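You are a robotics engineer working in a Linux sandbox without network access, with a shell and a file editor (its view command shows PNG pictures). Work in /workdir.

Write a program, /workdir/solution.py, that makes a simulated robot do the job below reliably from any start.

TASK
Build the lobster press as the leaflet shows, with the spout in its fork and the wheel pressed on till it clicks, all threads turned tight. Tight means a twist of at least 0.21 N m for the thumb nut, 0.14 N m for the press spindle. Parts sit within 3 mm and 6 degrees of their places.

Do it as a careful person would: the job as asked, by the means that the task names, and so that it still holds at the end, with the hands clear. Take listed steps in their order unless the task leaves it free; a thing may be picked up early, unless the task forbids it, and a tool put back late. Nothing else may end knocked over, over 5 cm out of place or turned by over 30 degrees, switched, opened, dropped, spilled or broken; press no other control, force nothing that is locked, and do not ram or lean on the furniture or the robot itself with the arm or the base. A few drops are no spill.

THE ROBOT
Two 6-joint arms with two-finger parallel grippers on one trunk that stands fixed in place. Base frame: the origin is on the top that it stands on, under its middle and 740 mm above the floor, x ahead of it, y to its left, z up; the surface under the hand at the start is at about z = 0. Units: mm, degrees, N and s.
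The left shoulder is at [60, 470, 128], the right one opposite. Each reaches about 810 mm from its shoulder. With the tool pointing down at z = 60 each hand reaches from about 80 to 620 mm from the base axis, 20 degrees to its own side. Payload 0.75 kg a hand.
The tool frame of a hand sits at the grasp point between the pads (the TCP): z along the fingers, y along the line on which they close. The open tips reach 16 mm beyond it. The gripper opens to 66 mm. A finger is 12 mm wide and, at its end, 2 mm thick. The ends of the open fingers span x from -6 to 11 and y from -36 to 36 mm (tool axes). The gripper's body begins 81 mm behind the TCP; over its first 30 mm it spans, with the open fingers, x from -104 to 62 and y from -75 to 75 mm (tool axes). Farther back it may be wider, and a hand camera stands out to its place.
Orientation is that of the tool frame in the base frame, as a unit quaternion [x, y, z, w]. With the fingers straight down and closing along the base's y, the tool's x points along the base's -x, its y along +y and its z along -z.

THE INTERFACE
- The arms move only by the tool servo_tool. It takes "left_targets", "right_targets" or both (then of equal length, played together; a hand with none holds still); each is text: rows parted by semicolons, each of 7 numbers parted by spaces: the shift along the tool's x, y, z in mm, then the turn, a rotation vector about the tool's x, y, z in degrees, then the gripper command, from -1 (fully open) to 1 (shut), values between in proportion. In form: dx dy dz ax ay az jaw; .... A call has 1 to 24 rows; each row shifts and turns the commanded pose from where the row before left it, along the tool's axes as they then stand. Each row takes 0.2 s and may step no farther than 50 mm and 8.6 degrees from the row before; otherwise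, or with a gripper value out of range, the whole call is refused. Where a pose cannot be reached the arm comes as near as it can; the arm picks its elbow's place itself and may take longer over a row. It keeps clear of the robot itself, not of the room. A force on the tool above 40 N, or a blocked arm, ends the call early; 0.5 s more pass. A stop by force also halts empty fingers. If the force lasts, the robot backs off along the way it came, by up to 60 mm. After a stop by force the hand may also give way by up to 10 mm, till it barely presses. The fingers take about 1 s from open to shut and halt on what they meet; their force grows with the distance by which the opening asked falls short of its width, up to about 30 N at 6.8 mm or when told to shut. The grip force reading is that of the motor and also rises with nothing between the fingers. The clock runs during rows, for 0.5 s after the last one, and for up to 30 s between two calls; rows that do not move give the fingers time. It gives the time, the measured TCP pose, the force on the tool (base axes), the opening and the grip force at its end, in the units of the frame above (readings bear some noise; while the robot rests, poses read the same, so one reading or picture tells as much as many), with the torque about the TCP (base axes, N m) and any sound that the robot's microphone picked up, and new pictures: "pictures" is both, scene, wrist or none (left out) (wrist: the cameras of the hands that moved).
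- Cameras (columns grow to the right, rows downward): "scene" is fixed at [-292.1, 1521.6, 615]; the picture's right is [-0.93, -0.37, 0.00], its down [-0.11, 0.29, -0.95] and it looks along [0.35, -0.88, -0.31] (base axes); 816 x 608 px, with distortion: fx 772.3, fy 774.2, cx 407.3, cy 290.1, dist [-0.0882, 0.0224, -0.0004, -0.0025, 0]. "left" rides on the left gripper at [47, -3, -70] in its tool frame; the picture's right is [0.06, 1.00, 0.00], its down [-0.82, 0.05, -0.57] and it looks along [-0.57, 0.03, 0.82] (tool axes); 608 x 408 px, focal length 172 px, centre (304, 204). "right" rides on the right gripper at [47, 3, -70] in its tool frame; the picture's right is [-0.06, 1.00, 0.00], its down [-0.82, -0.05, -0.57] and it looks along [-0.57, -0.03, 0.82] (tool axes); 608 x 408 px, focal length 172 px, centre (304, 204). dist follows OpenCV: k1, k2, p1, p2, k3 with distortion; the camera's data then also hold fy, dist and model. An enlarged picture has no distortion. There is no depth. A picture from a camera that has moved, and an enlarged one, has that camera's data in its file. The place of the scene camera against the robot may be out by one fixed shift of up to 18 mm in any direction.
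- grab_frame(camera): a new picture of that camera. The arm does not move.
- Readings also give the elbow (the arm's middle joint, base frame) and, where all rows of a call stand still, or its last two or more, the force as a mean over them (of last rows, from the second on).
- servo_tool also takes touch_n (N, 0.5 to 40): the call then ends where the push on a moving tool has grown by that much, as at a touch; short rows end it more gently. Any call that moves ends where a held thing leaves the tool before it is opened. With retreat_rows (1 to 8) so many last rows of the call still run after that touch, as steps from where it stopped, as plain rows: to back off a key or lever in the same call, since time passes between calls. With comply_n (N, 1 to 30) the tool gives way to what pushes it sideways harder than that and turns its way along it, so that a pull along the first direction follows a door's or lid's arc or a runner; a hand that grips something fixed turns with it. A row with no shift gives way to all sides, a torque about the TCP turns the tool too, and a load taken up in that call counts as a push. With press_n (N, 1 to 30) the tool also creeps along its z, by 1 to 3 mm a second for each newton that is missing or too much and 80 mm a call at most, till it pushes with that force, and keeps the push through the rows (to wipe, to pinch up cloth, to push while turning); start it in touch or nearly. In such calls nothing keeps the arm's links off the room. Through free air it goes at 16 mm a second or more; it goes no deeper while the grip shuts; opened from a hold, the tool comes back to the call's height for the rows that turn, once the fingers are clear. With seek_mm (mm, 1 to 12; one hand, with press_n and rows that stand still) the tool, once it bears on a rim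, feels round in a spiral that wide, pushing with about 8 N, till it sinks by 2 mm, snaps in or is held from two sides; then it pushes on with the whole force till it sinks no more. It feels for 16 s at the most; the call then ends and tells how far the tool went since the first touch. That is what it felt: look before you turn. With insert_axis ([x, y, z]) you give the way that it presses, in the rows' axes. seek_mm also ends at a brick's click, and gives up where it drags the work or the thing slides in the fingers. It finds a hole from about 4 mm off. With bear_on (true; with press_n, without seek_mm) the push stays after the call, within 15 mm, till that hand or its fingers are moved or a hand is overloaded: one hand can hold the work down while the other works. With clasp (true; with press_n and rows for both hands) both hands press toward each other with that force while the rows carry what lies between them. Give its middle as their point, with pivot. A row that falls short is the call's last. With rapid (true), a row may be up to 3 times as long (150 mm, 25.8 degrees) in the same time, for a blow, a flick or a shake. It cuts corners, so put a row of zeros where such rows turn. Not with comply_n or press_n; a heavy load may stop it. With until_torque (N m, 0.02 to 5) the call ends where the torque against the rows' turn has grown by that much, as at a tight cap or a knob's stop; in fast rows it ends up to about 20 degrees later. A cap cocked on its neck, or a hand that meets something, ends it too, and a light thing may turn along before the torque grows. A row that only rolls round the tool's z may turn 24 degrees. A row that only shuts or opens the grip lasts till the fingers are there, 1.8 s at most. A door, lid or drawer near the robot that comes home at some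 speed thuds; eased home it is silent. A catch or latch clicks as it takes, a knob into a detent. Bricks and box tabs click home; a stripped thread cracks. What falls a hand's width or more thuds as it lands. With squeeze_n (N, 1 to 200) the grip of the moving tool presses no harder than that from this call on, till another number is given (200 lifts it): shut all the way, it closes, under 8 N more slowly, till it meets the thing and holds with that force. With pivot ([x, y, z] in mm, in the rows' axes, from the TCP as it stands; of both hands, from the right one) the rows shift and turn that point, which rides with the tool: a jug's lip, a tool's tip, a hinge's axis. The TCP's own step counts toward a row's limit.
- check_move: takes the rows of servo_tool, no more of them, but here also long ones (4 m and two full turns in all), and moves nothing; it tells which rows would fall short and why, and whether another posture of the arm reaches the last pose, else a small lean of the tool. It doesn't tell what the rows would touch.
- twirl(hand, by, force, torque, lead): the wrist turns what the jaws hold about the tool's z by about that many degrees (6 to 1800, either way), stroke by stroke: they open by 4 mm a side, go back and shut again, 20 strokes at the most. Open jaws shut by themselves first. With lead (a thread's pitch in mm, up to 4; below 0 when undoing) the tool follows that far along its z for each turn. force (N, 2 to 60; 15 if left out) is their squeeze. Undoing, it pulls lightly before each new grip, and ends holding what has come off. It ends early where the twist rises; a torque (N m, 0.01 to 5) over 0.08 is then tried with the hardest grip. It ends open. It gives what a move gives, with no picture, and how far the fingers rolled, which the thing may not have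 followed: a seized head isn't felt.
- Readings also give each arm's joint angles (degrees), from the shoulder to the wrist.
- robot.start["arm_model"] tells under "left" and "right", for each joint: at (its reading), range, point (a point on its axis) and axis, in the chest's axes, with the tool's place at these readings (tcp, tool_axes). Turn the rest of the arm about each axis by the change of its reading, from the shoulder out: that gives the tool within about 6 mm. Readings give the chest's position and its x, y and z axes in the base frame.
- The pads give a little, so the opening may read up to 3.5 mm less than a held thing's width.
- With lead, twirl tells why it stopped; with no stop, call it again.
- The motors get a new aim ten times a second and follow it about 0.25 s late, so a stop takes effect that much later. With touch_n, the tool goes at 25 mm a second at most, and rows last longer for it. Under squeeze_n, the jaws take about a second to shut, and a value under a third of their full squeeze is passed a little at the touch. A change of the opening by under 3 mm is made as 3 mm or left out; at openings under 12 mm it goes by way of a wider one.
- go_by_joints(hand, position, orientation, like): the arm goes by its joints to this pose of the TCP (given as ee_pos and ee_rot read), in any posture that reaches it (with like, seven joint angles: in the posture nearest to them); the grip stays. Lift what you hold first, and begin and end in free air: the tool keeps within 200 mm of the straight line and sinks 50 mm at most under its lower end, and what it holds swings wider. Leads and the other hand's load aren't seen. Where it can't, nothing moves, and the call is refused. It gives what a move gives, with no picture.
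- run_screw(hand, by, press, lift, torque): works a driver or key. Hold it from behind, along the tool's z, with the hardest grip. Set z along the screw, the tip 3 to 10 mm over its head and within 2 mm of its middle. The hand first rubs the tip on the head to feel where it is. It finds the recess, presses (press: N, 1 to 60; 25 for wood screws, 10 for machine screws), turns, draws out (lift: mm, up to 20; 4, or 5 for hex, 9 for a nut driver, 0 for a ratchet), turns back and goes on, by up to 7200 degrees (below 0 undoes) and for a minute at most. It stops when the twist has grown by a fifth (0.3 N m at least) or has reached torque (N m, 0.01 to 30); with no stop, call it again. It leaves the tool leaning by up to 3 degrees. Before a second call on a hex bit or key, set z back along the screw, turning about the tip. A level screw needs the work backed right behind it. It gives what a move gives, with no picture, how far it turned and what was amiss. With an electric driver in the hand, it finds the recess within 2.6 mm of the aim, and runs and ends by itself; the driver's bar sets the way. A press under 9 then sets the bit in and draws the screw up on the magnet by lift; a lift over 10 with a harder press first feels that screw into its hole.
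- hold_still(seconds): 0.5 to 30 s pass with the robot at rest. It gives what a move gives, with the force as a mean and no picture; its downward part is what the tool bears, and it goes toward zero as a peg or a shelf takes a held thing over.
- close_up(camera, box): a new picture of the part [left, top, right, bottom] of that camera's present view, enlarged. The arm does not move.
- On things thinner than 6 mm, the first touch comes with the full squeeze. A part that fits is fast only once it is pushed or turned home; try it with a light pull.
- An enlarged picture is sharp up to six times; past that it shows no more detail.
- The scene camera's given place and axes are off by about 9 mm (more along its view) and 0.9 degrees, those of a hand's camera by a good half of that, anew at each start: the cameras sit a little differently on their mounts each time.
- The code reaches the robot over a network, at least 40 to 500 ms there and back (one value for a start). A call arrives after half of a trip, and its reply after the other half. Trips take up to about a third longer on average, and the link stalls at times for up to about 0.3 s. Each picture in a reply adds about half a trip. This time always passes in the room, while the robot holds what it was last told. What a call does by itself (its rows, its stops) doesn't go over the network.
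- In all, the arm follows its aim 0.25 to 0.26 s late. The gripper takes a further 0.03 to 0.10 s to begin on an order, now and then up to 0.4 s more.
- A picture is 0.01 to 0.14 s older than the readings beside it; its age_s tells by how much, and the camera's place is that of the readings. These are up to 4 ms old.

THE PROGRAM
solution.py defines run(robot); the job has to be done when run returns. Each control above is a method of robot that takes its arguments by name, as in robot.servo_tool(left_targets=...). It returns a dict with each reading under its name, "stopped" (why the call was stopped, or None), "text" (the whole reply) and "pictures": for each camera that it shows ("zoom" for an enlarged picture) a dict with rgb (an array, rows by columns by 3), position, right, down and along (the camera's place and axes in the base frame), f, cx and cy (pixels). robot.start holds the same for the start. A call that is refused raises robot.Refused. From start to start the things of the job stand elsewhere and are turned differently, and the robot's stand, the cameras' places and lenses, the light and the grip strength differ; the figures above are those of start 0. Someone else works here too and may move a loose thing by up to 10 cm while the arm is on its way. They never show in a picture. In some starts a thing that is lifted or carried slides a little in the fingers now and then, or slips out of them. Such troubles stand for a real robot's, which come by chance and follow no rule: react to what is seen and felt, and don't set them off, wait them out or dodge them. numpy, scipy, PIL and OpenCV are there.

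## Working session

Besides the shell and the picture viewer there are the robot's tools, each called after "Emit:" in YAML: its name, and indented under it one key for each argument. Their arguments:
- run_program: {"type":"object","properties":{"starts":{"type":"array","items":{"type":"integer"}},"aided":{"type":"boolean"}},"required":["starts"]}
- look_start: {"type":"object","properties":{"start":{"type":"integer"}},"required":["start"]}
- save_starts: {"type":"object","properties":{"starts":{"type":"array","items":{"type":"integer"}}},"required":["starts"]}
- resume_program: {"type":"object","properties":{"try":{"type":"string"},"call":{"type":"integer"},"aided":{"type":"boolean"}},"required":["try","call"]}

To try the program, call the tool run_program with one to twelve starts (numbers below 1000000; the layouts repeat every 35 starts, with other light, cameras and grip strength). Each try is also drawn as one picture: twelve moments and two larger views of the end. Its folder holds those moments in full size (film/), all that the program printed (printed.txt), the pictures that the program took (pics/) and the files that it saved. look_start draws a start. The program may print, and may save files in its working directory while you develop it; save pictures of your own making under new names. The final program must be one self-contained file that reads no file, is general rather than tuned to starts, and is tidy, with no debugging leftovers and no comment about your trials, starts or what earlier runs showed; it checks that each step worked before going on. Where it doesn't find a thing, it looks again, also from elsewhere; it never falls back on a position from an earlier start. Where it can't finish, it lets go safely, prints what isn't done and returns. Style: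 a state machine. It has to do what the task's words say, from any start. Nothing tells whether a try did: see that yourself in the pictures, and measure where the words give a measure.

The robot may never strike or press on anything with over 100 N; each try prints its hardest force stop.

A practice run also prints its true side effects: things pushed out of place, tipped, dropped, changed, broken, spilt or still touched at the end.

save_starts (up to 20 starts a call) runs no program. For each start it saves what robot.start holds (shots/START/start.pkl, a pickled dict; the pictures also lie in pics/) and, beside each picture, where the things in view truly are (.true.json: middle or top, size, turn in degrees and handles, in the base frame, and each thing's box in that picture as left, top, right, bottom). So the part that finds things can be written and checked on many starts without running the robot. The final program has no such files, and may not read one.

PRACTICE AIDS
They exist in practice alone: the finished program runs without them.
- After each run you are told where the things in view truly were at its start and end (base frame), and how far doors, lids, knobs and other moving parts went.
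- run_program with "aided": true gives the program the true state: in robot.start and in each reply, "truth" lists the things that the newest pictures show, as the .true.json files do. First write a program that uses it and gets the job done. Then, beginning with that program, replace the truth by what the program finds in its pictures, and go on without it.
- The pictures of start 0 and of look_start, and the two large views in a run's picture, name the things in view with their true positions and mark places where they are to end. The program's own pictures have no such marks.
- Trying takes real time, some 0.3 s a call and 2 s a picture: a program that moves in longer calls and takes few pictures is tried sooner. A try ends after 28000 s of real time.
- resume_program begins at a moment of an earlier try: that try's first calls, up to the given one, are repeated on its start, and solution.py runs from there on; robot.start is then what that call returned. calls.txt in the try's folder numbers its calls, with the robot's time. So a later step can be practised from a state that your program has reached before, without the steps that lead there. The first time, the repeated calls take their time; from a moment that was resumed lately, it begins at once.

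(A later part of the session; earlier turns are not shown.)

```bash
cd /workdir; for d in runs/037_*; do echo "== $d"; grep -h '^!!\|^END\|dev stop' $d/dev.txt | cut -c1-150; done
```

```text
== runs/037_start10
END #655 t 1195 cpu 74
== runs/037_start12
END #609 t 1114 cpu 67
== runs/037_start13
!! TROUBLE #650 take: the spindle is not where it was
END #783 t 1441 cpu 81
== runs/037_start2
!! TROUBLE #259 take: the column does not show in the fingers
END #726 t 1382 cpu 100
== runs/037_start20
!! TROUBLE #133 check: the basket does not show on its seat
!! TROUBLE #240 carry: the column does not go down onto its seat
!! TROUBLE #270 carry: the column has given way in the fingers
END #715 t 1395 cpu 69
== runs/037_start22
END #654 t 1260 cpu 67
== runs/037_start26
!! TROUBLE #123 carry: a part slipped out of the left hand
END #654 t 1131 cpu 68
== runs/037_start4
!! TROUBLE #89 check: the pot does not show on its seat
!! TROUBLE #125 check: the pot does not show on its seat
END #678 t 1494 cpu 76
== runs/037_start7
!! TROUBLE #67 take: a part slipped out of the left hand
!! TROUBLE #118 carry: a part slipped out of the left hand
!! TROUBLE #137 take: the fingers met something on their way to the basket
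!! TROUBLE #155 take: the fingers met something on their way to the basket
!! TROUBLE #170 take: the fingers met something on their way to the basket
!! TROUBLE #812 set_down: a part slipped out of the right hand
!! TROUBLE #864 take: the fingers missed the nut
dev stop
== runs/037_start9
!! TROUBLE #625 take: a part slipped out of the right hand
END #759 t 1611 cpu 77
```

```bash
cd /workdir
cp -r dev old/dev_ctx9a; ls runs/037_start4 | grep -v '^state_' | head -20; cat dev/rec.py | head -75; cat dev/lg.sh
```

```text
calls.txt
dev.txt
film
film.png
fit
fits.pkl
log.pkl
pics
printed.txt
solution.py
import pickle, time, sys, traceback
np.set_printoptions(precision=2, suppress=True, linewidth=200)
LOG=open('dev.txt','w') if __name__!='x' else None
def say(*a): print(*a,file=LOG); LOG.flush()
KNOWN={}
class Rec:
    def __init__(s,robot):
        s.tag=''; s.r=robot; s.start=robot.start; s.Refused=robot.Refused; s.n=0; s.t=0; s.f=open('log.pkl','wb'); s.put('start',{},robot.start)
    def put(s,n,k,r):
        d={k:v for k,v in r.items() if k!='pictures'}; s.t=r.get('time',s.t)
        d['pictures']={c:{a:(b if a!='rgb' else cv2.imencode('.png',np.asarray(b))[1].tobytes()) for a,b in p.items()} for c,p in r.get('pictures',{}).items()}; d['real']=time.time(); d['tag']=s.tag
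        pickle.dump((n,k,d),s.f); s.f.flush()
        if 'left_ee_pos' in r: s.last=r
        if r.get('truth'):
            s.truth=r['truth']; seen={}
            for t in r['truth']:
                if isinstance(t,dict): i=seen[t['name']]=seen.get(t['name'],-1)+1; KNOWN[t['name'],i]=dict(t,n=s.n)
        for l in r.get('text','').split('\n'):
            if l.startswith('heard'): say('   #',s.n,l[:100])
        if r.get('stopped') and 'touch' not in r['stopped'][:60]: say('   #',s.n,'STOP',r['stopped'][:110])
    def __getattr__(s,n):
        if n.startswith('_') or n=='truth': raise AttributeError(n)
        def f(**k):
            r=getattr(s.r,n)(**k); s.n+=1; s.put(n,k,r); return r
        return f
import os, glob
START=int(os.getcwd().split('start')[-1]) if 'start' in os.getcwd() else int(sys.argv[1]) if len(sys.argv)>1 and sys.argv[1].isdigit() else 0
def _ids():
    return {id(v):k for k,v in globals().items() if isinstance(v,Kind)}
def checkpoint(robot,obj,name):
    ids=_ids()
    class P(pickle.Pickler):
        def persistent_id(s,o):
            if o is robot: return 'robot'
            if isinstance(o,type) and o.__name__ in CLASSES: return 'class:'+o.__name__
            return ids.get(id(o))
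        def reducer_override(s,o):
            if type(o).__name__ in CLASSES and not isinstance(o,type) and id(o) not in ids:
                d={k:v for k,v in o.__dict__.items() if k not in ('reply','maps')}
                return (object.__new__,(type(o),),d)
            return NotImplemented
    with open(f'state_{robot.t:.2f}.pkl','wb') as f: P(f).dump(obj)
def restore(robot):
    g=G
    class U(pickle.Unpickler):
        def persistent_load(s,p): return robot if p=='robot' else g[p.split(':')[-1]]
    files=glob.glob(f'/workdir/runs/*_start{START}/state_*.pkl'); t=robot.start['time']
    if t<1: return None
    best=min(files,key=lambda f:(round(abs(float(f.split('_')[-1][:-4])-t),1),-os.path.getmtime(f))); say('restore',best,t)
    return U(open(best,'rb')).load()
G=globals()
CLASSES={k for k,v in list(G.items()) if isinstance(v,type) and v.__module__==Arm.__module__}
def sixs(d): return '['+' '.join(f'{v:.1f}' for v in np.r_[d[:3],np.degrees(d[3:])])+']'
def trace(cls,name,after=None):
    f=getattr(cls,name)
    def g(*a,**k):
        try: r=f(*a,**k)
        except Trouble as e: say('  !',name,e); raise
        if after: after(r,*a,**k)
        return r
    setattr(cls,name,g)
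def wrapfn(name,after):
    f=G[name]
    def g(*a,**k):
        r=f(*a,**k); after(r,*a,**k); return r
    G[name]=g
LAST={}
def overlay(view,model,T,others,name):
    im=view.rgb[:,:,::-1].copy(); _,_,px,nr=view.outline(model,T,others)
    for p in px: cv2.circle(im,(int(p[0]*16),int(p[1]*16)),14,(0,255,0),-1,cv2.LINE_AA,4)
    cv2.putText(im,name,(3,16),0,0.55,(0,255,255),2); os.makedirs('fit',exist_ok=True); cv2.imwrite(f'fit/{name.split()[0]}.jpg',im)
#!/bin/bash
# lg.sh RUN from to : dev.txt between call numbers
awk -v a=$2 -v b=$3 '{ if (match($0,/# ?[0-9]+/)) { s=substr($0,RSTART+1,RLENGTH-1); n=s+0 } if (n>=a && n<=b) print }' /workdir/runs/$1/dev.txt | grep -v "changed by as much" | sed 's/  */ /g; s/ cpu [0-9]*//; s/TRUE-est/T/' | cut -c1-${4:-150}
```

```bash
cd /workdir; cat > dev/final.py <<'E'
"""last known true poses of a run: errors against the base's seats.  final.py RUNPREFIX"""
import sys,glob,pickle,numpy as np
def load(d):
    last={}
    with open(d+'/log.pkl','rb') as f:
        while True:
            try: n,k,r=pickle.load(f)
            except EOFError: break
            seen={}
            for t in r.get('truth') or []:
                if isinstance(t,dict): seen.setdefault(t['name'],[]).append(t)
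            for nm,ts in seen.items():
                if len(ts)>=len(last.get(nm,[])): last[nm]=ts
    return last
for d in sorted(glob.glob('/workdir/runs/'+sys.argv[1]+'*')):
    L=load(d)
    if '-k' in sys.argv: print(L['juice pot'],L['thumb nut']); break
    B=L['press base'][0]; yaw=B['turn']; a=np.radians(yaw); R=np.array([[np.cos(a),np.sin(a)],[-np.sin(a),np.cos(a)]]); out=[]
    for nm,off in (('juice pot',(0,-2.8)),('shell basket',(0,0)),('plunger',(0,0)),('column',(85,0)),('yoke',(0,0)),('thumb nut',(85,0)),('press spindle',(0,0)),('hand wheel',(0,0))):
        for t in L.get(nm,[]):
            p=R@(np.array(t['centre'][:2])-B['centre'][:2]); o=np.array(off)*(np.sign(p[0]) if off[0] else 1)
            out.append(f"{nm.split()[-1][:3]} {np.linalg.norm(p-o):.1f}/{t['centre'][2]:.0f}"+(f"/y{(t['turn']-yaw+180)%360-180:.1f}" if nm=='juice pot' else '')+(f"/t{t['tilt']}" if t['tilt']>1 else ''))
    print(d.split('/')[-1],' '.join(out))
E
python3 dev/final.py 037 -k | cut -c1-900
```

```text
[{'name': 'juice pot', 'centre': [265.0, 93.0, 53.0], 'size': [92.0, 156.0, 62.0], 'yaw': -12.0, 'tilt': 0, 'foot_top_z': [22.0, 84.0]}] [{'name': 'thumb nut', 'centre': [183.0, 115.0, 185.0], 'size': [28.0, 27.0, 28.0], 'yaw': 39.0, 'tilt': 0, 'foot_top_z': [171.0, 199.0]}, {'name': 'thumb nut', 'centre': [349.0, 79.0, 185.0], 'size': [28.0, 27.0, 28.0], 'yaw': -110.0, 'tilt': 0, 'foot_top_z': [171.0, 199.0]}]
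```

```bash
cd /workdir; sed -i "s/B\['turn'\]/B['yaw']/; s/t\['turn'\]/t['yaw']/" dev/final.py; python3 dev/final.py 037; python3 dev/final.py 036
```

```text
037_start10 pot 1.3/53/y0.0 bas 0.0/68 plu 1.0/111 col 1.3/90 col 1.1/90 yok 1.0/168 nut 0.4/185 nut 0.4/185 spi 1.0/173 whe 1.0/213
037_start12 pot 1.0/53/y1.0 bas 0.0/68 plu 1.0/111 col 0.8/90 col 0.3/90 yok 0.0/168 nut 0.3/185 nut 0.8/185 spi 0.0/173 whe 0.0/213
037_start13 pot 1.3/53/y-2.0 bas 1.0/68 plu 1.4/111 col 0.7/90 col 0.5/90 yok 1.0/168 nut 0.8/185 nut 0.8/185 spi 1.0/173 whe 1.0/213
037_start2 pot 0.4/53/y1.0 bas 1.4/68 plu 2.2/111 col 0.8/90 col 0.6/90 yok 1.0/168 nut 0.7/185 nut 0.7/185 spi 1.0/173 whe 1.0/213
037_start20 pot 1.5/53/y1.0 bas 0.0/68 plu 1.4/111 col 1.0/90 col 1.1/90 yok 1.0/168 nut 0.1/185 nut 0.1/185 spi 1.0/173 whe 1.0/213
037_start22 pot 1.4/53/y-1.0 bas 1.0/68 plu 0.0/111 col 0.7/90 col 0.9/90 yok 1.4/168 nut 0.7/185 nut 0.8/185 spi 1.4/173 whe 1.4/213
037_start26 pot 0.6/53/y0.0 bas 1.4/68 plu 2.2/111 col 1.2/90 col 1.1/90 yok 1.0/168 nut 0.4/185 nut 1.1/185 spi 1.0/173 whe 1.0/213
037_start4 pot 0.4/53/y0.0 bas 2.2/68 plu 1.0/111 col 0.9/90 col 0.9/90 yok 0.0/168 nut 0.1/185 nut 0.9/185 spi 0.0/173 whe 0.0/213
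037_start7 pot 1.2/53/y0.0 bas 0.0/68 plu 2.2/111 col 1.1/90 col 1.1/90 yok 1.0/168 nut 0.5/185 nut 0.5/185 spi 1.0/173 whe 1.0/214
037_start9 pot 0.5/53/y0.0 bas 0.0/68 plu 1.4/111 col 0.7/90 col 1.1/90 yok 0.0/168 nut 0.7/185 nut 0.3/185 spi 0.0/173 whe 0.0/213
036_start0 pot 0.4/53/y0.0 bas 0.0/68 plu 1.0/111 col 0.9/90 col 0.8/90 yok 0.0/168 nut 0.7/185 nut 0.5/185 spi 0.0/173 whe 0.0/213
036_start12 pot 0.4/53/y1.0 bas 1.4/68 plu 0.0/111 col 0.8/90 col 0.8/90 yok 0.0/168 nut 0.3/185 nut 0.8/185 spi 260.1/15/t90 whe 250.2/19
036_start13 pot 1.5/53/y2.0 bas 0.0/68 plu 0.0/111 col 0.6/90 col 0.8/90 yok 1.0/168 nut 0.6/185 nut 410.8/14 spi 162.5/19/t90 whe 201.7/19
036_start14 pot 1.5/53/y0.0 bas 1.0/68 plu 2.0/111 col 1.0/90 col 0.9/90 yok 1.0/168 nut 0.1/185 nut 0.1/185 spi 1.0/173 whe 1.0/213
036_start17 pot 0.9/53/y0.0 bas 2.2/68 plu 2.2/111 col 0.7/90 col 0.7/90 yok 0.0/168 nut 1.4/185 nut 0.5/185 spi 0.0/173 whe 0.0/213
036_start22 pot 1.9/53/y0.0 bas 1.4/68 plu 1.0/111 col 0.7/90 col 0.9/90 yok 0.0/168 nut 206.0/18 nut 292.2/18 spi 366.9/19/t90 whe 241.6/19
036_start26 pot 2.3/53/y1.0 bas 3.0/68 plu 1.0/111 col 0.4/90 col 1.1/90 yok 1.0/168 nut 0.4/185 nut 364.7/18 spi 254.5/17/t94 whe 217.3/19
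036_start5 pot 1.1/53/y0.0 bas 0.0/68 plu 1.0/111 col 1.1/90 col 0.5/90 yok 0.0/168 nut 0.5/185 nut 0.5/185 spi 0.0/173 whe 0.0/213
```

```bash
cd /workdir; for s in 2 26 7 4; do echo "=== $s"; awk '/^CARRY (basket|plunger)/{p=1} /^CHOOSE/{p=0} p' runs/037_start$s/dev.txt | grep -v "changed by as much\|^FASTEN\|^CHECK" | sed 's/  */ /g; s/ cpu [0-9]*//; s/TRUE-est/T/' | cut -c1-140 | tail -24; done; cat dev/d_parts.py | sed -n 1,140p
```

```text
=== 2
CARRY basket #128 t 228
 #130 in hand w 3.1 share 0.78/108 moved [0.7 -0.3 0.4 0.1 0.4 -0.0] T [ 1. -1.4 2.5] tilt 1/1
 #132 register share 0.79/218 [-0.1 0.7 -0.2]
 #132 register share 0.72/290 [-0.1 0.7 -0.1]
 #145 lower left -2.0 [1.0 -0.7 -2.0 -0.5 -0.3 0.3] F [ 0.2 -0.9 1.4] w 3.1
 #146 in hand w 3.1 share 0.78/83 moved [0.4 0.7 -0.4 -0.4 0.3 -0.0] T [ 0. -1.4 1.9] tilt 0/0
 #151 centred [-0.5 -0.3 -1.5]
 #155 register share 0.76/239 [-0. 0.8 -0.3]
 #155 seated True share 0.82/119 grade 0.78 [-1.1 0.8 -2.2 0.4 0.0 0.2] T [-0.7 -1.3 0. ] tilt 0/0
CARRY plunger #166 t 271
 #169 in hand w 21.1 share 0.86/81 moved [-0.1 0.0 4.1 0.2 -0.2 -0.0] T [-0.1 -0.5 -1.5] tilt 1/2
 #171 register share 0.78/103 [0.2 0.4 0.3]
 #171 register share 0.49/190 [-0.6 -0.8 -0.3]
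 #183 lower left 2.3 [0.7 0.7 2.3 0.1 -0.1 -0.1] F [-3.1 3.1 -0.3] w 21.1
 #184 in hand w 21.1 share 0.85/78 moved [-0.2 -0.2 0.0 0.4 -0.1 -0.0] T [ 0. -0.8 -1.9] tilt 0/0
 #184 centred [-0.3 -0.3 1.6]
 #188 register share 0.86/112 [0.1 0.2 0. ]
 #188 seated False share 0.95/92 grade 0.68 [-1.1 -1.0 1.7 0.1 -0.0 0.1] T [-1.7 -1.3 0. ] tilt 0/0
 #190 register share 0.79/278 [-0.4 0.5 0. ]
 #190 seated True share 0.69/75 grade 0.53 [-1.1 -0.6 0.6 0.4 -0.5 0.0] T [-1.7 -1.3 0. ] tilt 0/0
=== 26
CARRY basket #91 t 163
 #93 in hand w 2.9 share 0.81/108 moved [0.9 -0.1 -0.8 0.1 0.5 -0.0] T [ 1.3 -2.2 0.5] tilt 1/1
 #95 register share 0.85/184 [-0.2 -0.3 0.2]
 #95 register share 0.73/271 [-0.2 -0.4 0.2]
 #105 lower left -1.2 [0.9 -0.4 -1.2 -0.7 -0.6 -0.3] F [-2.2 3.9 -2.6] w 2.9
 #106 in hand w 2.9 share 0.72/88 moved [1.3 0.2 0.8 -0.2 1.0 -0.0] T [ 0.8 -1.7 1.6] tilt 0/0
 #106 centred [ 0.8 -0.3 -2. ]
 #110 register share 0.83/209 [ 0.3 -0.2 -0.1]
 #110 seated True share 0.82/123 grade 0.78 [-0.3 -0.1 -1.8 0.3 0.1 0.1] T [ 0.5 -2.5 0. ] tilt 0/0
CARRY plunger #122 t 196
 # 123 STOP stopped in row 4 (left hand): the held thing left the tool; the commanded pose is now the measured one
!! TROUBLE #123 carry: a part slipped out of the left hand
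RECOVER plunger #123 t 198
CARRY plunger #140 t 220
 #143 in hand w 21.1 share 0.85/79 moved [0.1 -0.1 -0.6 0.1 0.3 -0.0] T [ 1.2 -2.6 -2.5] tilt 2/2
 #145 register share 0.82/169 [0.3 0.4 0.4]
 #145 register share 0.70/264 [-0.1 0.6 -0. ]
 #154 lower left 1.9 [0.6 0.3 1.9 -0.3 -0.3 0.1] F [0.5 0.6 0.5] w 21.1
 #155 in hand w 21.1 share 0.88/75 moved [-0.6 0.1 0.4 -0.1 -1.1 0.1] T [ 1.3 -1.9 -1.5] tilt 0/1
 #155 centred [-0.1 0.1 1.1]
 #159 register share 0.80/130 [-0. 0.2 -0.1]
 #159 seated True share 0.93/86 grade 0.69 [-1.0 1.7 1.3 -0.7 0.8 -0.0] T [ 0.5 -0.5 0. ] tilt 0/0
=== 7
 # 118 STOP stopped in row 5 (left hand): the held thing left the tool; the commanded pose is now the measured one
!! TROUBLE #118 carry: a part slipped out of the left hand
RECOVER basket #118 t 213
 #123 follow_press share 0.84/376 T [-1.8 -0.1 0. ] tilt 0/0
CARRY basket #194 t 317
 #196 in hand w 2.7 share 0.86/108 moved [-0.2 3.7 -1.0 -2.1 -0.1 -0.3] T [-0.8 -0.6 2.4] tilt 4/4
 #199 register share 0.86/153 [-0.9 -0.2 0.5]
 #199 register share 0.80/235 [-0.8 -0.2 0.4]
 #203 lower left -3.1 [-0.9 0.0 -3.1 -0.4 -0.1 -0.3] F [0. 0.7 2.7] w 2.7
 #204 in hand w 2.7 share 0.84/81 moved [-0.1 0.7 -0.2 -0.4 -0.1 -0.1] T [-0. 0.7 2.2] tilt 0/0
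 #204 centred [-0.7 0.2 -2.7]
 #208 register share 0.90/181 [-0.9 -0.3 -0.1]
 #208 seated True share 0.97/118 grade 0.89 [-0.8 0.7 -1.9 0.0 -0.2 -0.2] T [-1.8 0.9 0. ] tilt 0/0
CARRY plunger #219 t 345
 #222 in hand w 21.3 share 0.83/83 moved [-0.1 0.0 -0.2 -0.0 -0.3 0.0] T [-2.9 -0.3 -1.8] tilt 2/1
 #224 register share 0.87/106 [ 0.1 -0.1 0.3]
 #224 register share 0.70/204 [0.2 0. 0.3]
 #231 lower left 1.5 [0.6 0.7 1.5 -0.4 -0.4 -0.1] F [-2.2 2.6 -1.9] w 21.3
 #232 in hand w 21.3 share 0.90/48 moved [-1.2 0.1 1.3 -0.0 -1.5 -0.0] T [-2. 0.3 -0.5] tilt 0/1
 #232 centred [-0.1 0.5 0.2]
 #236 register share 0.91/119 [ 0.2 -0.3 0.2]
 #236 seated False share 0.90/72 grade 0.73 [1.5 1.8 1.4 -0.2 0.5 -0.2] T [-0.8 1.9 0. ] tilt 0/0
 #238 register share 0.90/291 [0.4 0.1 0.3]
 #238 seated True share 0.82/68 grade 0.57 [1.8 1.5 0.4 -0.4 -0.0 -0.1] T [-0.8 1.9 0. ] tilt 0/0
=== 4
CARRY basket #167 t 334
 #169 in hand w 3.0 share 0.79/117 moved [-0.5 0.3 0.1 -0.3 -0.3 0.0] T [1. 0.8 2.4] tilt 1/1
 #171 register share 0.90/138 [-0.6 0.2 -0.2]
 #171 register share 0.88/232 [-0.3 0.5 -0.3]
 #184 lower left -1.9 [0.7 0.1 -1.9 -0.4 -0.2 0.0] F [-0.3 1.4 -1.9] w 3.0
 #185 in hand w 3.0 share 0.77/87 moved [-0.5 -0.1 -0.6 0.3 -0.4 0.0] T [0.5 2.3 2.5] tilt 0/0
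 #185 centred [ 0.7 -0.5 -1.7]
 #189 register share 0.90/144 [-0.5 0.4 -0.2]
 #189 seated False share 0.97/120 grade 0.72 [0.4 1.9 -2.4 -0.3 0.1 -0.0] T [1. 4.2 0. ] tilt 0/0
 #191 register share 0.91/350 [-0.3 0.1 -0. ]
 #191 seated True share 0.92/133 grade 0.68 [0.4 1.3 -1.3 -0.4 0.0 0.1] T [1. 4.2 0. ] tilt 0/0
CARRY plunger #201 t 391
 #203 in hand w 21.1 share 0.86/81 moved [-0.1 -0.0 -0.3 -0.3 -1.1 -0.0] T [ 1.7 1.4 -1.1] tilt 3/1
 #205 register share 0.89/147 [-0.9 0.2 0.3]
 #205 register share 0.81/218 [-0.9 0.3 0.2]
 #215 lower left 2.1 [0.1 0.1 2.1 -0.1 -0.1 0.2] F [-0.6 1.8 -0.1] w 21.1
 #216 in hand w 21.1 share 0.81/54 moved [-0.7 0.2 0.4 -0.4 -1.7 -0.0] T [ 1.4 1.9 -1.3] tilt 0/2
 #216 centred [ 0.5 -0.5 1.5]
 #220 register share 0.88/127 [-0.8 0.1 0.2]
 #220 seated True share 0.95/79 grade 0.72 [-1.1 0.9 1.7 -0.7 -0.4 -0.1] T [-0. 3.2 0. ] tilt 0/0
from c_arm import *


# ------------------------------------------------------------------ the parts

SHARP = True
PLATE_TOP, ROD_SPAN, ROD_TOP = 22.0, 85.0, 184.0
TRAY_FLOOR = 4.0
BRASS, STEEL = (0.35, 9), (-0.42, 0.3)


class Solid:
    """Something to keep clear of: a box with three half sizes, or with two, a rectangle swept round a circle."""

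    def __init__(self, centre, half, R=None, circle=0.0):
        self.frame, self.half, self.circle = pose(centre, R), np.array(half, float), circle
        self.back = inverse(self.frame)

    def distance(self, points):
        p = apply(self.back, points)
        if len(self.half) == 2:
            p = np.stack([np.hypot(p[..., 0], p[..., 1]) - self.circle, p[..., 2]], -1)
        out = np.abs(p) - self.half
        return np.linalg.norm(np.maximum(out, 0), axis=-1) + np.minimum(out.max(-1), 0)

    def skin(self):
        axes = [np.linspace(-h, h, int(h / 10) + 2) for h in self.half]
        if len(axes) == 3:
            return apply(self.frame, box(*axes))
        radius = self.circle + self.half[0]
        ring = [radius * level(a) for a in np.linspace(0, 360, 4 * int(radius / 16 + 2), endpoint=False)]
        return apply(self.frame, [p + z * UP for p in ring for z in axes[1]])


def drum(radius, low, high, x=0.0, y=0.0):
    return Solid((x, y, (low + high) / 2), (radius, (high - low) / 2))


def tube(inner, outer, low, high, x=0.0, y=0.0):
    return Solid((x, y, (low + high) / 2), ((outer - inner) / 2, (high - low) / 2), circle=(outer + inner) / 2)


def cuboid(x, y, z):
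    ranges = np.array([x, y, z], float)
    return Solid(ranges.mean(1), np.abs(ranges[:, 1] - ranges[:, 0]) / 2)


class Kind:
    """A kind of thing: its look, the room it takes (its main body first), its colour's range from blue to red,
    the turn in degrees after which it looks the same (0 if it is round) and its weight in N."""

    def __init__(self, name, shapes, solids, warmth=(-9, 9), period=0, weight=0.0):
        self.name, self.solids, self.warmth, self.period, self.weight = name, solids, warmth, period, weight
        self.skin = np.vstack([s.skin() for s in solids])
        self.corners = np.array(box(*zip(self.skin.min(0), self.skin.max(0))))
        self.middle = self.corners.mean(0)
        self.size = np.linalg.norm(self.skin - self.middle, axis=1).max()
        self.model = Model(*shapes, ball=(self.middle, self.size + 5))

    def rests(self, tilts):
        """Poses at all headings in which the thing lies on the origin, tipped over by these angles."""
        poses = []
        for tilt in tilts:
            R = about((0, 1, 0), tilt)
            T = pose(-R @ self.middle * [1, 1, 0] - UP * (self.skin @ R[2]).min(), R)
            span = 360 if tilt % 180 else self.period
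            count = int(np.radians(span) * self.size / 8) + 1
            poses += [upright((0, 0, 0), span * k / count) @ T for k in range(count)]
        return poses


def gable(frame, length, thickness, shoulder, height, ridge):
    """A lug with a chamfered top."""
    corners = box((-thickness, thickness), (-length, length), (0, shoulder))
    return Block(corners + box((-ridge, ridge), (1.7 - length, length - 1.7), (height,)), frame, step=3)


def base_kind():
    plate = Block(box((-104.6, 104.6), (-60.5, 60.5), (7.9, PLATE_TOP - 4.8)), step=6, margin=2, rounding=4.8)
    lugs = [gable(upright(level(a) * 50.75 + UP * PLATE_TOP, a), 8, 3.8, 6.5, 10, 2) for a in (45, 135, 218, -38)]
    fork = [gable(pose((x, -56, PLATE_TOP)), 6, 2.9, 16.3, 20, 1.3) for x in (-10.5, 10.5)]
    rod = [(3.9, PLATE_TOP, SHARP), (3.9, 171.2, SHARP), (3.9, ROD_TOP - 2), (2.9, ROD_TOP, SHARP), (0, ROD_TOP)]
    ends = (-ROD_SPAN, ROD_SPAN)
    solids = [cuboid((-110, 110), (-66, 66), (0, PLATE_TOP)), tube(47, 56, 0, 32), cuboid((-14, 14), (-62, -50), (0, 42))]
    return Kind("base", [plate, *lugs, *fork, *(Lathe(rod, pose((x, 0, 0))) for x in ends)],
                solids + [drum(4, 0, ROD_TOP, x) for x in ends], period=360)


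def pot_kind():
    body = Lathe([(0, 0), (46, 0, SHARP), (46, 62, SHARP), (43, 62, SHARP), (43, 4), (0, 4)])
    handle = Block(box((-4.4, 4.4), (47.5, 72), (44.5, 57.3)), margin=1, step=2.5, rounding=2)
    spout = Lathe([(5.7, 46), (5.7, 68), (0, 68)], pose((0, 0, 15), about((1, 0, 0), 90)))
    solids = [tube(43, 46, 0, 62), cuboid((-6, 6), (46, 73), (43, 60)), cuboid((-6, 6), (-84, -46), (6, 22))]
    return Kind("pot", [body, handle, spout], solids, BRASS, weight=3.4)


def basket_kind():
    body = Lathe([(0, 0), (41.5, 0, SHARP), (41.5, 84, SHARP), (38.3, 84, SHARP), (38.3, 50), (0, 50)])
    return Kind("basket", [body], [tube(38.3, 41.5, 0, 84), drum(39, 0, 60)], weight=3.3)


def plunger_kind():
    body = Lathe([(0, 0), (37, 0, SHARP), (37, 4, SHARP), (11, 7.6, SHARP), (11, 41), (10.4, 41.6, SHARP), (0, 41.6)])
    return Kind("plunger", [body], [drum(37, 0, 7), drum(11, 0, 42)], STEEL, weight=2.0)


def column_kind():
    foot = [(4.4, 1.6, SHARP), (6, 0, SHARP), (12.5, 0, SHARP), (12.5, 8, SHARP), (8.5, 11), (10.8, 16), (8.7, 21),
            (9.6, 44)]
    head = [(p[0], 135 - p[1], *p[2:]) for p in foot[::-1]]
    return Kind("column", [Lathe(foot + [(9.9, 67.5)] + head + [foot[0][:2]])], [drum(12.5, 0, 135)], BRASS,
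                weight=3.6)


def yoke_kind():
    def boss(x, radius, height, bore, mouth):
        return Lathe([(bore, 1.5), (mouth, 0, SHARP), (radius, 0, SHARP), (radius, height, SHARP),
                      (mouth, height, SHARP), (bore, height - 1.5, SHARP), (bore, 1.5)], pose((x, 0, 0)), step=3)

    ends = (-ROD_SPAN, ROD_SPAN)
    bars = [Block(box((15 * s, 76 * s), (-8.5, 8.5), (0.8, 13.4)), margin=3, keep=lambda a: abs(a[0]) > 0.5)
            for s in (-1, 1)]
    bosses = [boss(0, 19.8, 22, 6.4, 8), *(boss(x, 14, 14, 4.5, 6) for x in ends)]
    solids = [drum(19.8, 0, 22), cuboid(ends, (-8.5, 8.5), (0, 14)), *(drum(14, 0, 14, x) for x in ends)]
    return Kind("yoke", bosses + bars, solids, STEEL, 180, 4.5)


def nut_kind():
    body = Lathe([(0, 0), (13.7, 0, SHARP), (13.7, 15), (13.2, 15), (13.2, 16, SHARP), (11.15, 16, SHARP), (0, 16)],
                 step=2.5)
    return Kind("nut", [body, Dome(11.15, 11.3, 16)], [drum(14, 0, 16), drum(10, 16, 27.5)], BRASS, weight=1.0)


def spindle_kind():
    shaft = [(0, 0), (3.8, 0), (5, 1.2, SHARP), (5, 34.4), (5.9, 36), (5, 46), (5, 47)]
    collar = [(14.8, 47, SHARP), (14.8, 63), (14.1, 64, SHARP)]
    peg = [(3.9, 64, SHARP), (3.9, 78.5, SHARP), (2.4, 80, SHARP), (0, 80)]
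    solids = [drum(15, 47, 64), drum(5, 0, 47), drum(4, 64, 80)]
    return Kind("spindle", [Lathe(shaft + collar + peg, step=2.5)], solids, STEEL, weight=1.5)
```

```bash
cd /workdir; cat dev/calls.py; python3 dev/calls.py 037_start2 176-188 plunger | cut -c1-230; python3 dev/calls.py 037_start7 227-236 plunger | cut -c1-230
```

```text
import sys; sys.path.insert(0,'/workdir/dev')
from util import *
log=readlog(sys.argv[1]); a,b=map(int,sys.argv[2].split('-')); std=('time','left_','right_','chest','hardest','stops so far','left joints','right joints')
for i,(n,k,r) in enumerate(log):
    if a<=i<=b:
        h='left' if 'left_targets' in k or k.get('hand')=='left' else 'right'
        if n in('close_up','grab_frame'): print(i,n,[ (t['name'],t['centre'],t['tilt']) for t in r.get('truth',[]) if len(sys.argv)>3 and sys.argv[3] in t['name']]); continue
        rows=len(k.get(h+'_targets','').split(';')); o={x:y for x,y in k.items() if 'targets' not in x}
        print(i,n[:5],h[0],rows,o or '',f"t{r['time']:.1f}",r[h+'_ee_pos'],'w',r[h+'_gripper_width'],'g',r[h+'_grip_force'],'F',r[h+'_contact_force'],'M',r[h+'_wrist_torque'],' / '.join(l[:230] for l in r['text'].split('\n') if not l.startswith(std)))
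176 servo l 1  t285.4 [351.2, 90.8, 154.2] w 21.1 g 31.4 F [0.3, -0.5, -1.7] M [0.05, 0.05, 0.01] 
177 servo l 1  t286.2 [351.2, 91.1, 154.3] w 21.1 g 31.2 F [-0.3, -0.4, -2.3] M [-0.1, -0.02, 0.01] 
178 servo l 1  t287.2 [350.5, 91.8, 154.6] w 21.1 g 30.9 F [0.2, 0.0, -2.5] M [-0.02, -0.09, -0.04] 
179 servo l 2 {'touch_n': 9.0} t288.8 [351.1, 91.3, 139.7] w 21.1 g 31.3 F [-0.2, -0.1, -0.8] M [0.1, 0.06, 0.02] 
180 servo l 1 {'touch_n': 12.0} t289.7 [351.0, 91.6, 132.3] w 21.1 g 30.9 F [0.4, 0.6, -0.4] M [0.09, 0.06, 0.0] 
181 servo l 1 {'touch_n': 7.0} t291.0 [350.9, 91.9, 129.4] w 21.1 g 30.9 F [-1.6, 2.5, -1.4] M [-0.11, -0.1, 0.0] stopped in row 1 (left hand): the force on the tool changed by as much as was asked; the commanded pose now lies on 
182 servo l 1 {'touch_n': 7.0} t292.4 [350.9, 91.9, 129.4] w 21.1 g 30.8 F [-2.0, 2.0, -0.8] M [-0.15, -0.17, 0.02] stopped in row 1 (left hand): the force on the tool changed by as much as was asked; the commanded pose now lies o
183 servo l 1 {'touch_n': 9.1} t293.7 [350.8, 92.0, 129.4] w 21.1 g 30.6 F [-3.1, 3.1, -0.3] M [-0.15, -0.11, 0.0] stopped in row 1 (left hand): the force on the tool changed by as much as was asked; the commanded pose now lies on
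184 close_up [('plunger', [354.0, 92.0, 111.0], 0)]
185 servo l 1  t295.2 [349.5, 92.5, 129.4] w 39.1 g 0.0 F [-2.7, 4.5, -1.8] M [-0.1, -0.01, -0.02] 
186 servo l 5  t296.9 [348.9, 92.4, 202.4] w 39.1 g 0.1 F [-2.9, 4.0, -1.9] M [-0.07, -0.06, 0.01] 
187 servo l 1  t299.1 [349.1, 92.1, 202.4] w 66.0 g 0.1 F [1.4, -2.7, 1.5] M [0.08, 0.04, -0.02] 
188 close_up [('plunger', [353.0, 93.0, 111.0], 0)]
227 servo l 1 {'touch_n': 9.0} t357.6 [272.4, 50.5, 139.5] w 21.3 g 32.4 F [0.3, -0.1, -0.4] M [0.09, -0.02, -0.06] 
228 servo l 1 {'touch_n': 12.0} t358.4 [272.3, 50.2, 132.9] w 21.3 g 33.0 F [-0.7, 0.7, -1.1] M [0.07, 0.03, -0.04] 
229 servo l 1 {'touch_n': 7.0} t359.6 [272.3, 51.1, 130.5] w 21.3 g 33.1 F [-1.7, 3.8, -3.1] M [-0.1, -0.07, -0.02] stopped in row 1 (left hand): the force on the tool changed by as much as was asked; the commanded pose now lies o
230 servo l 1 {'touch_n': 7.0} t360.6 [273.4, 49.9, 129.9] w 21.3 g 32.6 F [1.0, 1.4, 5.2] M [0.04, 0.14, 0.0] 
231 servo l 1 {'touch_n': 9.1} t361.9 [273.0, 50.8, 130.2] w 21.3 g 32.9 F [-2.2, 2.6, -1.9] M [-0.11, -0.09, -0.01] stopped in row 1 (left hand): the force on the tool changed by as much as was asked; the commanded pose now lies 
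232 close_up [('plunger', [274.0, 45.0, 111.0], 0)]
233 servo l 1  t363.2 [272.8, 52.6, 131.5] w 39.1 g 0.0 F [-1.5, 4.5, -1.4] M [-0.09, -0.01, -0.02] 
234 servo l 5  t364.8 [270.9, 53.2, 212.6] w 39.1 g 0.1 F [-1.9, 4.1, -1.9] M [-0.09, 0.01, 0.0] 
235 servo l 1  t365.9 [271.2, 52.8, 213.7] w 66.1 g 0.0 F [-1.4, 2.5, -2.0] M [-0.07, 0.0, 0.02] 
236 close_up [('plunger', [274.0, 45.0, 111.0], 0)]
```

```bash
cd /workdir; echo == 2; dev/lg.sh 037_start2 245 300 130; echo == 20; dev/lg.sh 037_start20 122 140 130;  dev/lg.sh 037_start20 215 300 130; echo == 4; dev/lg.sh 037_start4 60 150 130
```

```text
== 2
CHOOSE column #246 t 390
 route 0.2 left open 37.0 direct lean 35->35
TAKE column #246 t 390
 #249 recheck share 0.93/163 grade 0.57 T [-0.8 -0.7 1.9] tilt 0/0
!! TROUBLE #259 take: the column does not show in the fingers
RECOVER column #259 t 413
 #264 follow_press share 0.79/453 T [ 0.3 -0.3 0. ] tilt 0/0
CHOOSE column #264 t 422
FIND column #264 t 422
 #267 hunt column 0.74 [176. -50. 69.] t0 | 0.44 [175. -52. 86.] t1 T [ 0.5 -0.3 -0.9] tilt 0/0
 #267 hunt column 0.19 [260. 2. 16.] t91 | 0.04 [176. -99. 18.] t90 T [13.2 71.6 74.4] tilt 0/91
 #271 hunt column 0.70 [176. -50. 66.] t0 | 0.02 [180. -70. 70.] t2 T [ 0.3 -0.3 2. ] tilt 0/0
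 #271 hunt column 0.05 [181. -56. 20.] t87 | 0.04 [181. -61. 14.] t89 T [-4.7 5.8 48.4] tilt 0/87
CHOOSE column #271 t 437
 route 0.2 left open 37.0 direct lean 35->35
TAKE column #271 t 437
 #274 recheck share 0.88/153 grade 0.63 T [-0.9 -0.7 2. ] tilt 0/0
 #282 in hand w 19.8 share 0.89/129 moved [2.1 -0.8 -0.4 0.1 1.5 -0.1] T [0.4 0.1 1.9] tilt 1/2
CARRY column #282 t 459
 #284 in hand w 19.8 share 0.87/129 moved [-0.1 0.2 0.0 -0.1 0.1 0.1] T [ 0.6 0.9 -0.3] tilt 1/1
 #286 register share 0.83/83 [ 0.4 -0.4 0.2]
 #298 lower left 0.1 [0.6 -1.5 0.1 -0.4 -0.1 -0.2] F [-0.3 -0.5 -0.5] w 18.6
 #299 in hand w 18.6 share 0.85/128 moved [3.5 0.0 -2.7 0.0 1.8 -0.0] T [-0.3 -0.5 -0.1] tilt 0/1
FASTEN column #299 t 483
== 20
 #127 centred [-0.6 0.6 -3. ]
FASTEN basket #127 t 224
CHECK basket #130 t 229
 #131 register share 0.85/178 [-1.7 0.5 -0.6]
 #131 seated False share 0.85/114 grade 0.72 [-2.7 3.0 -2.1 -0.6 0.1 -0.2] T [ 8.8 -3.2 0. ] tilt 0/0
 #133 register share 0.86/277 [-0.4 -0. -0.3]
 #133 seated False share 0.95/132 grade 0.72 [-0.9 3.3 -1.6 -0.1 -0.5 -0.2] T [ 8.8 -3.2 0. ] tilt 0/0
!! TROUBLE #133 check: the basket does not show on its seat
RECOVER basket #133 t 231
 #135 follow_press share 0.88/314 T [ 9.8 -6.2 0. ] tilt 0/0
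CHOOSE basket #135 t 234
FIND basket #135 t 234
 #139 hunt basket 0.80 [325. 79. 65.] t1 | 0.41 [320. 80. 73.] t1 T [10.1 -6.5 3.4] tilt 0/1
CHOOSE basket #139 t 240
 route 0.0 left open 24.0 direct lean 1->0
TAKE basket #139 t 240
 #215 in hand w 20.0 share 0.93/134 moved [0.0 0.1 1.0 -0.0 -0.7 0.1] T [10.3 -4.2 1.3] tilt 1/1
 #218 register share 0.90/21 [0. 0. 0.]
 #228 lower left 163.6 [0.2 4.1 163.6 2.2 -0.1 -0.6] F [-0.8 -1.4 -3.7] w 20.0
 #240 lower left 89.8 [-5.1 29.9 89.8 2.5 0.9 -2.7] F [-1.5 -0.2 -0.7] w 18.7
!! TROUBLE #240 carry: the column does not go down onto its seat
RECOVER column #240 t 400
 #243 follow_press share 0.87/311 T [ 9.8 -6.2 0. ] tilt 0/0
CARRY column #243 t 407
 #246 in hand w 18.7 share 0.88/117 moved [3.1 -0.4 -12.4 0.2 10.2 -0.4] T [10.5 -5.4 0.3] tilt 6/6
 #248 in hand w 18.7 share 0.90/116 moved [-0.3 -0.0 -1.4 -0.0 1.0 0.1] T [11.1 -4.2 0.8] tilt 5/5
 #253 register share 0.00/0 [0. 0. 0.]
 #264 lower left 161.3 [1.7 1.2 161.3 3.1 -2.0 0.6] F [-3. -1.6 -2.9] w 18.7
 #269 lower left -1.0 [-1.1 2.3 -1.0 0.3 1.1 -0.2] F [-0.1 -1.1 -2.3] w 18.7
 #270 in hand w 18.7 share 0.92/109 moved [1.6 0.9 -7.2 -0.3 6.0 0.8] T [10.9 -4.6 0.8] tilt 5/6
!! TROUBLE #270 carry: the column has given way in the fingers
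RECOVER column #270 t 462
 #285 follow_press share 0.87/312 T [ 9.8 -6.2 0. ] tilt 0/0
CARRY column #285 t 488
 #288 in hand w 18.7 share 0.94/109 moved [-0.1 -0.2 1.7 2.8 -0.9 0.6] T [10.4 -5.1 1. ] tilt 1/1
 #291 register share 0.00/0 [0. 0. 0.]
 #300 lower left -1.3 [-1.9 -0.3 -1.3 0.4 0.7 0.3] F [ 0.3 -2.7 1.8] w 18.7
== 4
 #65 in hand w 2.7 share 0.87/122 moved [0.3 0.6 0.9 -0.5 -0.4 0.6] T [2. 3.2 3.1] tilt 0/1
CARRY pot #65 t 171
 #67 in hand w 2.7 share 0.86/123 moved [0.2 -0.1 0.3 0.0 0.3 0.2] T [3.8 1.9 2.6] tilt 2/2
 #69 register share 0.94/149 [-1.1 -0.4 0.1]
 #76 lower left -2.0 [1.1 -1.5 -2.0 -0.3 -0.1 -0.2] F [-1.2 0.8 -3.2] w 2.7
 #77 in hand w 2.7 share 0.87/122 moved [0.2 0.2 -0.4 -0.1 0.2 -0.2] T [3.9 1.7 2.6] tilt 0/0
 #83 centred [-0. -0.6 -2.7]
FASTEN pot #83 t 198
CHECK pot #86 t 204
 #87 register share 0.92/213 [-0.9 -0.1 -0.1]
 #87 seated False share 0.85/158 grade 0.60 [-1.7 0.4 -2.6 -0.1 -0.1 -0.3] T [2.1 2.3 0. ] tilt 0/0
 #89 register share 0.88/329 [-0.3 -0.1 -0. ]
 #89 seated False share 0.92/195 grade 0.60 [-1.0 0.2 -2.4 -0.2 0.0 -0.1] T [2.1 2.3 0. ] tilt 0/0
!! TROUBLE #89 check: the pot does not show on its seat
RECOVER pot #89 t 207
 #91 follow_press share 0.70/475 T [-0. 2.2 0. ] tilt 0/0
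CHOOSE pot #91 t 210
FIND pot #91 t 210
 #95 hunt pot 0.51 [242. 71. 53.] t6 | 0.13 [245. 98. 50.] t5 T [4.2 1. 0.3] tilt 0/6
CHOOSE pot #95 t 217
 route 0.1 left open 24.0 direct lean 6->0
TAKE pot #95 t 217
 #97 recheck share 0.95/138 grade 0.68 T [3.8 2.4 2. ] tilt 0/0
 #99 recheck share 0.89/167 grade 0.63 T [4. 1.8 2.4] tilt 0/0
 #107 in hand w 2.7 share 0.81/125 moved [0.5 -0.2 -1.9 0.2 0.0 -0.7] T [3.7 1.6 2.8] tilt 1/1
CARRY pot #107 t 237
 #109 in hand w 2.7 share 0.79/126 moved [0.2 0.5 -1.0 -0.6 0.1 -1.1] T [3.9 2.2 0.7] tilt 0/1
 #111 register share 0.90/169 [-1. -0.6 -0.1]
 #118 lower left -1.4 [-0.4 0.4 -1.4 -0.0 -0.0 -0.1] F [-1.6 2.5 -1.8] w 2.4
 #119 in hand w 2.4 share 0.79/117 moved [-0.0 -0.2 0.5 -0.1 -0.0 0.8] T [3.5 1.8 2.4] tilt 0/0
 #119 centred [-0.3 0.2 -1.9]
FASTEN pot #119 t 254
CHECK pot #122 t 260
 #123 register share 0.85/216 [-1. -0.4 0.3]
 #123 seated False share 0.89/166 grade 0.63 [-1.4 0.1 -2.2 0.2 0.1 -0.9] T [2.1 1.3 0. ] tilt 0/0
 #125 register share 0.87/329 [-0.3 -0. -0.2]
 #125 seated False share 0.95/182 grade 0.63 [-0.7 0.0 -2.6 -0.2 0.1 -0.7] T [2.1 1.3 0. ] tilt 0/0
!! TROUBLE #125 check: the pot does not show on its seat
RECOVER pot #125 t 264
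 #127 follow_press share 0.74/478 T [-0. 2.2 0. ] tilt 0/0
CHOOSE pot #127 t 267
FIND pot #127 t 267
 #131 hunt pot 0.54 [243. 70. 52.] t4 | 0.13 [245. 98. 51.] t2 T [3.5 0.6 1.4] tilt 0/4
CHOOSE pot #131 t 275
 route 0.1 left open 24.0 direct lean 4->0
TAKE pot #131 t 275
 #133 recheck share 0.95/151 grade 0.67 T [3.6 1.4 2.3] tilt 0/0
 #135 recheck share 0.90/168 grade 0.64 T [3.4 1.2 2.3] tilt 0/0
 #143 in hand w 2.7 share 0.82/125 moved [0.4 -0.2 -0.8 0.2 0.0 -0.4] T [3. 2.3 2.1] tilt 1/1
CARRY pot #143 t 295
 #145 in hand w 2.7 share 0.84/125 moved [0.0 -0.1 -0.1 0.0 0.0 -0.0] T [3.4 1.9 2. ] tilt 0/0
 #146 register share 0.88/167 [-1.1 -0.6 0.2]
```

```bash
cd /workdir; python3 dev/calls.py 037_start2 252-259 column | cut -c1-200; dev/lg.sh 037_start20 200 216 130; python3 dev/calls.py 037_start20 216-243 zzz | cut -c1-330 | sed 's/the force on the tool changed by as much as was asked.*//'; cat dev/fits.py; ls runs/037_start20/fit | grep '^2[0-9]' | tr '\n' ' '
```

```text
252 servo l 4 {'touch_n': 10.0} t404.5 [176.8, -39.1, 92.3] w 36.9 g 0.0 F [0.1, 0.2, 1.3] M [0.07, -0.01, -0.08] 
253 servo l 1  t405.4 [175.1, -39.7, 90.2] w 36.9 g 0.1 F [2.7, -5.0, 0.2] M [0.08, -0.02, -0.06] 
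254 servo l 1  t406.3 [173.4, -39.6, 92.0] w 36.9 g 0.1 F [0.2, 0.1, -2.1] M [-0.03, -0.04, 0.04] 
255 servo l 1  t407.1 [174.0, -41.4, 93.8] w 36.9 g 0.0 F [1.0, -2.0, -1.1] M [0.05, 0.09, 0.0] 
256 servo l 1  t408.4 [174.2, -41.5, 94.7] w 20.1 g 31.0 F [1.6, -4.0, 0.6] M [0.05, 0.07, -0.06] 
257 servo l 5 {'touch_n': 16.0} t411.1 [173.7, -39.2, 137.8] w 22.3 g 31.2 F [0.9, -0.7, -5.1] M [-0.06, -0.03, 0.06] 
258 servo l 1 {'touch_n': 16.0} t412.0 [173.0, -39.0, 140.6] w 22.3 g 30.8 F [-0.1, -0.8, -5.5] M [-0.09, -0.05, 0.05] 
259 servo l 1 {'touch_n': 16.0} t412.9 [173.2, -40.0, 145.3] w 22.3 g 31.4 F [-0.7, -0.7, -5.5] M [-0.1, -0.05, 0.08] 
 #200 register share 0.90/111 [-1.5 -0.2 -0.5]
 #200 seated True share 0.87/79 grade 0.73 [-1.0 -1.1 0.8 0.2 -0.2 -0.3] T [10.8 -7.2 0. ] tilt 0/0
CHOOSE column #200 t 324
 route 0.1 right open 37.0 direct lean 50->50
 route 0.1 right open 37.0 direct lean 58->58
TAKE column #200 t 324
 #203 recheck share 0.95/148 grade 0.82 T [ 4.6 -6.7 2.3] tilt 0/0
 #213 in hand w 20.0 share 0.96/134 moved [-1.4 0.0 0.2 -0.0 0.4 0.0] T [ 5.4 -8. 1. ] tilt 1/1
CARRY column #213 t 345
 #215 in hand w 20.0 share 0.93/134 moved [0.0 0.1 1.0 -0.0 -0.7 0.1] T [10.3 -4.2 1.3] tilt 1/1
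216 servo r 2  t350.4 [302.8, 15.5, 283.2] w 20.0 g 30.1 F [-3.2, -2.7, -4.4] M [-0.01, -0.1, -0.13] 
217 servo r 1  t351.3 [298.3, 17.8, 283.1] w 20.0 g 30.7 F [4.3, 5.1, -0.8] M [-0.07, -0.04, 0.11] 
218 close_up []
219 servo r 2  t352.9 [263.4, 26.0, 269.6] w 20.0 g 29.8 F [4.6, 4.9, -2.1] M [-0.09, 0.02, 0.07] 
220 servo r 1  t353.8 [267.3, 24.4, 271.2] w 20.0 g 29.9 F [3.5, 3.2, -2.0] M [-0.05, 0.04, 0.09] 
221 servo r 1  t354.7 [266.4, 24.7, 273.1] w 20.0 g 30.2 F [-0.2, -0.8, -4.9] M [-0.04, -0.12, -0.1] 
222 servo r 1  t355.6 [265.8, 25.1, 273.2] w 20.0 g 29.7 F [1.8, 1.9, -3.0] M [0.01, 0.1, 0.03] 
223 servo r 1  t356.6 [265.9, 25.2, 273.0] w 20.0 g 30.1 F [0.7, 0.5, -3.2] M [0.04, 0.03, 0.03] 
224 servo r 1  t357.5 [265.9, 25.1, 273.0] w 20.0 g 29.5 F [1.9, 2.2, -1.2] M [0.0, 0.03, 0.05] 
225 servo r 2 {'touch_n': 9.0} t359.1 [267.1, 27.1, 264.4] w 20.0 g 29.9 F [1.1, -1.6, 6.4] M [-0.27, 0.09, 0.14] 
226 servo r 1 {'touch_n': 9.0} t360.1 [266.9, 27.6, 264.4] w 20.0 g 29.5 F [0.9, -0.3, 9.1] M [-0.19, 0.13, 0.13] 
227 servo r 2 {'touch_n': 11.700000000000001} t361.3 [265.8, 28.2, 264.1] w 20.0 g 30.1 F [1.6, 0.8, 12.2] M [-0.15, 0.13, 0.07] 
228 servo r 1  t362.5 [266.0, 28.9, 267.2] w 20.0 g 29.6 F [-0.8, -1.4, -3.7] M [-0.01, -0.06, -0.07] 
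229 servo r 3 {'press_n': 8, 'seek_mm': 6, 'insert_axis': [0.8640071467226131, 0.020422965446528843, 0.5030651577028753]} t377.6 [273.2, 22.0, 262.3] w 18.7 g 29.7 F [3.0, 4.4, 7.0] M [0.21, 0.22, 0.1] the right tool went since the first touch: [7.0, -8.6, -1.9]
230 servo r 1 {'touch_n': 9.0} t379.2 [273.4, 24.9, 262.7] w 18.7 g 29.6 F [3.0, 1.3, 4.1] M [-0.2, 0.09, 0.11] stopped in row 1 (right hand): 
231 servo r 1 {'touch_n': 9.0} t380.3 [272.1, 29.5, 262.8] w 18.7 g 30.2 F [-2.0, -4.8, 2.7] M [-0.1, 0.05, -0.05] 
232 servo r 1 {'touch_n': 9.0} t381.3 [273.0, 31.0, 262.5] w 18.7 g 30.1 F [-1.6, -4.7, 8.2] M [-0.28, 0.14, 0.11] 
233 servo r 12 {'touch_n': 12.0} t383.3 [270.3, 36.7, 261.0] w 18.7 g 29.9 F [-1.5, -2.1, -1.5] M [0.15, 0.04, -0.1] stopped in row 3 (right hand): 
234 servo r 12 {'touch_n': 12.0} t385.2 [269.9, 42.1, 259.8] w 18.7 g 29.5 F [-3.4, -3.1, -3.3] M [0.12, 0.0, -0.09] stopped in row 3 (right hand): 
235 servo r 12 {'touch_n': 12.0} t387.0 [269.0, 47.5, 258.5] w 18.7 g 30.1 F [-2.2, -2.1, -2.9] M [0.08, 0.01, -0.12] stopped in row 3 (right hand): 
236 servo r 12 {'touch_n': 12.0} t388.9 [267.9, 52.2, 257.1] w 18.7 g 29.8 F [-2.9, -2.3, -3.1] M [0.09, 0.01, -0.09] stopped in row 3 (right hand): 
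237 servo r 12 {'touch_n': 12.0} t390.8 [266.5, 57.1, 254.6] w 18.7 g 30.0 F [-2.9, -2.3, -3.5] M [0.09, -0.02, -0.07] stopped in row 3 (right hand): 
238 servo r 11 {'touch_n': 12.0} t395.8 [269.8, 51.4, 193.7] w 18.7 g 30.0 F [-1.0, 0.8, -2.8] M [0.33, -0.12, -0.14] stopped in row 7 (right hand): 
239 servo r 7 {'touch_n': 12.0} t397.4 [269.3, 53.8, 192.8] w 18.7 g 30.3 F [1.3, 3.8, 0.5] M [-0.04, 0.09, 0.05] stopped in row 2 (right hand): 
240 servo r 7 {'touch_n': 15.600000000000001} t399.5 [268.5, 58.2, 193.2] w 18.7 g 30.3 F [-1.5, -0.2, -0.7] M [-0.08, 0.01, -0.13] stopped in row 3 (right hand): 
241 servo r 21  t404.5 [371.6, -443.2, 223.3] w 18.7 g 29.8 F [4.0, -0.2, -2.1] M [0.04, 0.09, 0.03] 
242 servo l 9  t407.0 [276.4, 137.4, 376.1] w 66.0 g 0.2 F [-1.4, 2.1, -2.6] M [0.03, 0.09, -0.05] 
243 close_up []
import sys,glob; sys.path.insert(0,'/workdir/dev')
from util import *
run,cols,sc=sys.argv[1],int(sys.argv[2]),float(sys.argv[3]); sel=sys.argv[4:]
F=sorted(glob.glob(f'/workdir/runs/{run}/fit/*.jpg')); n=lambda f:int(os.path.basename(f)[:3])
F=[f for f in F if not sel or str(n(f)) in sel or any('-' in s and int(s.split('-')[0])<=n(f)<=int(s.split('-')[1]) for s in sel)]
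grid([cv2.resize(cv2.imread(f),None,fx=sc,fy=sc,interpolation=cv2.INTER_AREA if sc<1 else cv2.INTER_CUBIC) for f in F],cols,'/workdir/v/a.png')
200r.jpg 200s.jpg 203r.jpg 213f.jpg 215f.jpg 218r.jpg 243f.jpg 246f.jpg 248f.jpg 253r.jpg 270f.jpg 285f.jpg 288f.jpg 291r.jpg 
```

```bash
cd /workdir; python3 dev/fits.py 037_start20 3 0.8 215 218 253 270 291 301; ls runs/037_start20/fit | grep '^30' | tr '\n' ' '
```

```text
301f.jpg 305r.jpg 305s.jpg 307r.jpg 
```

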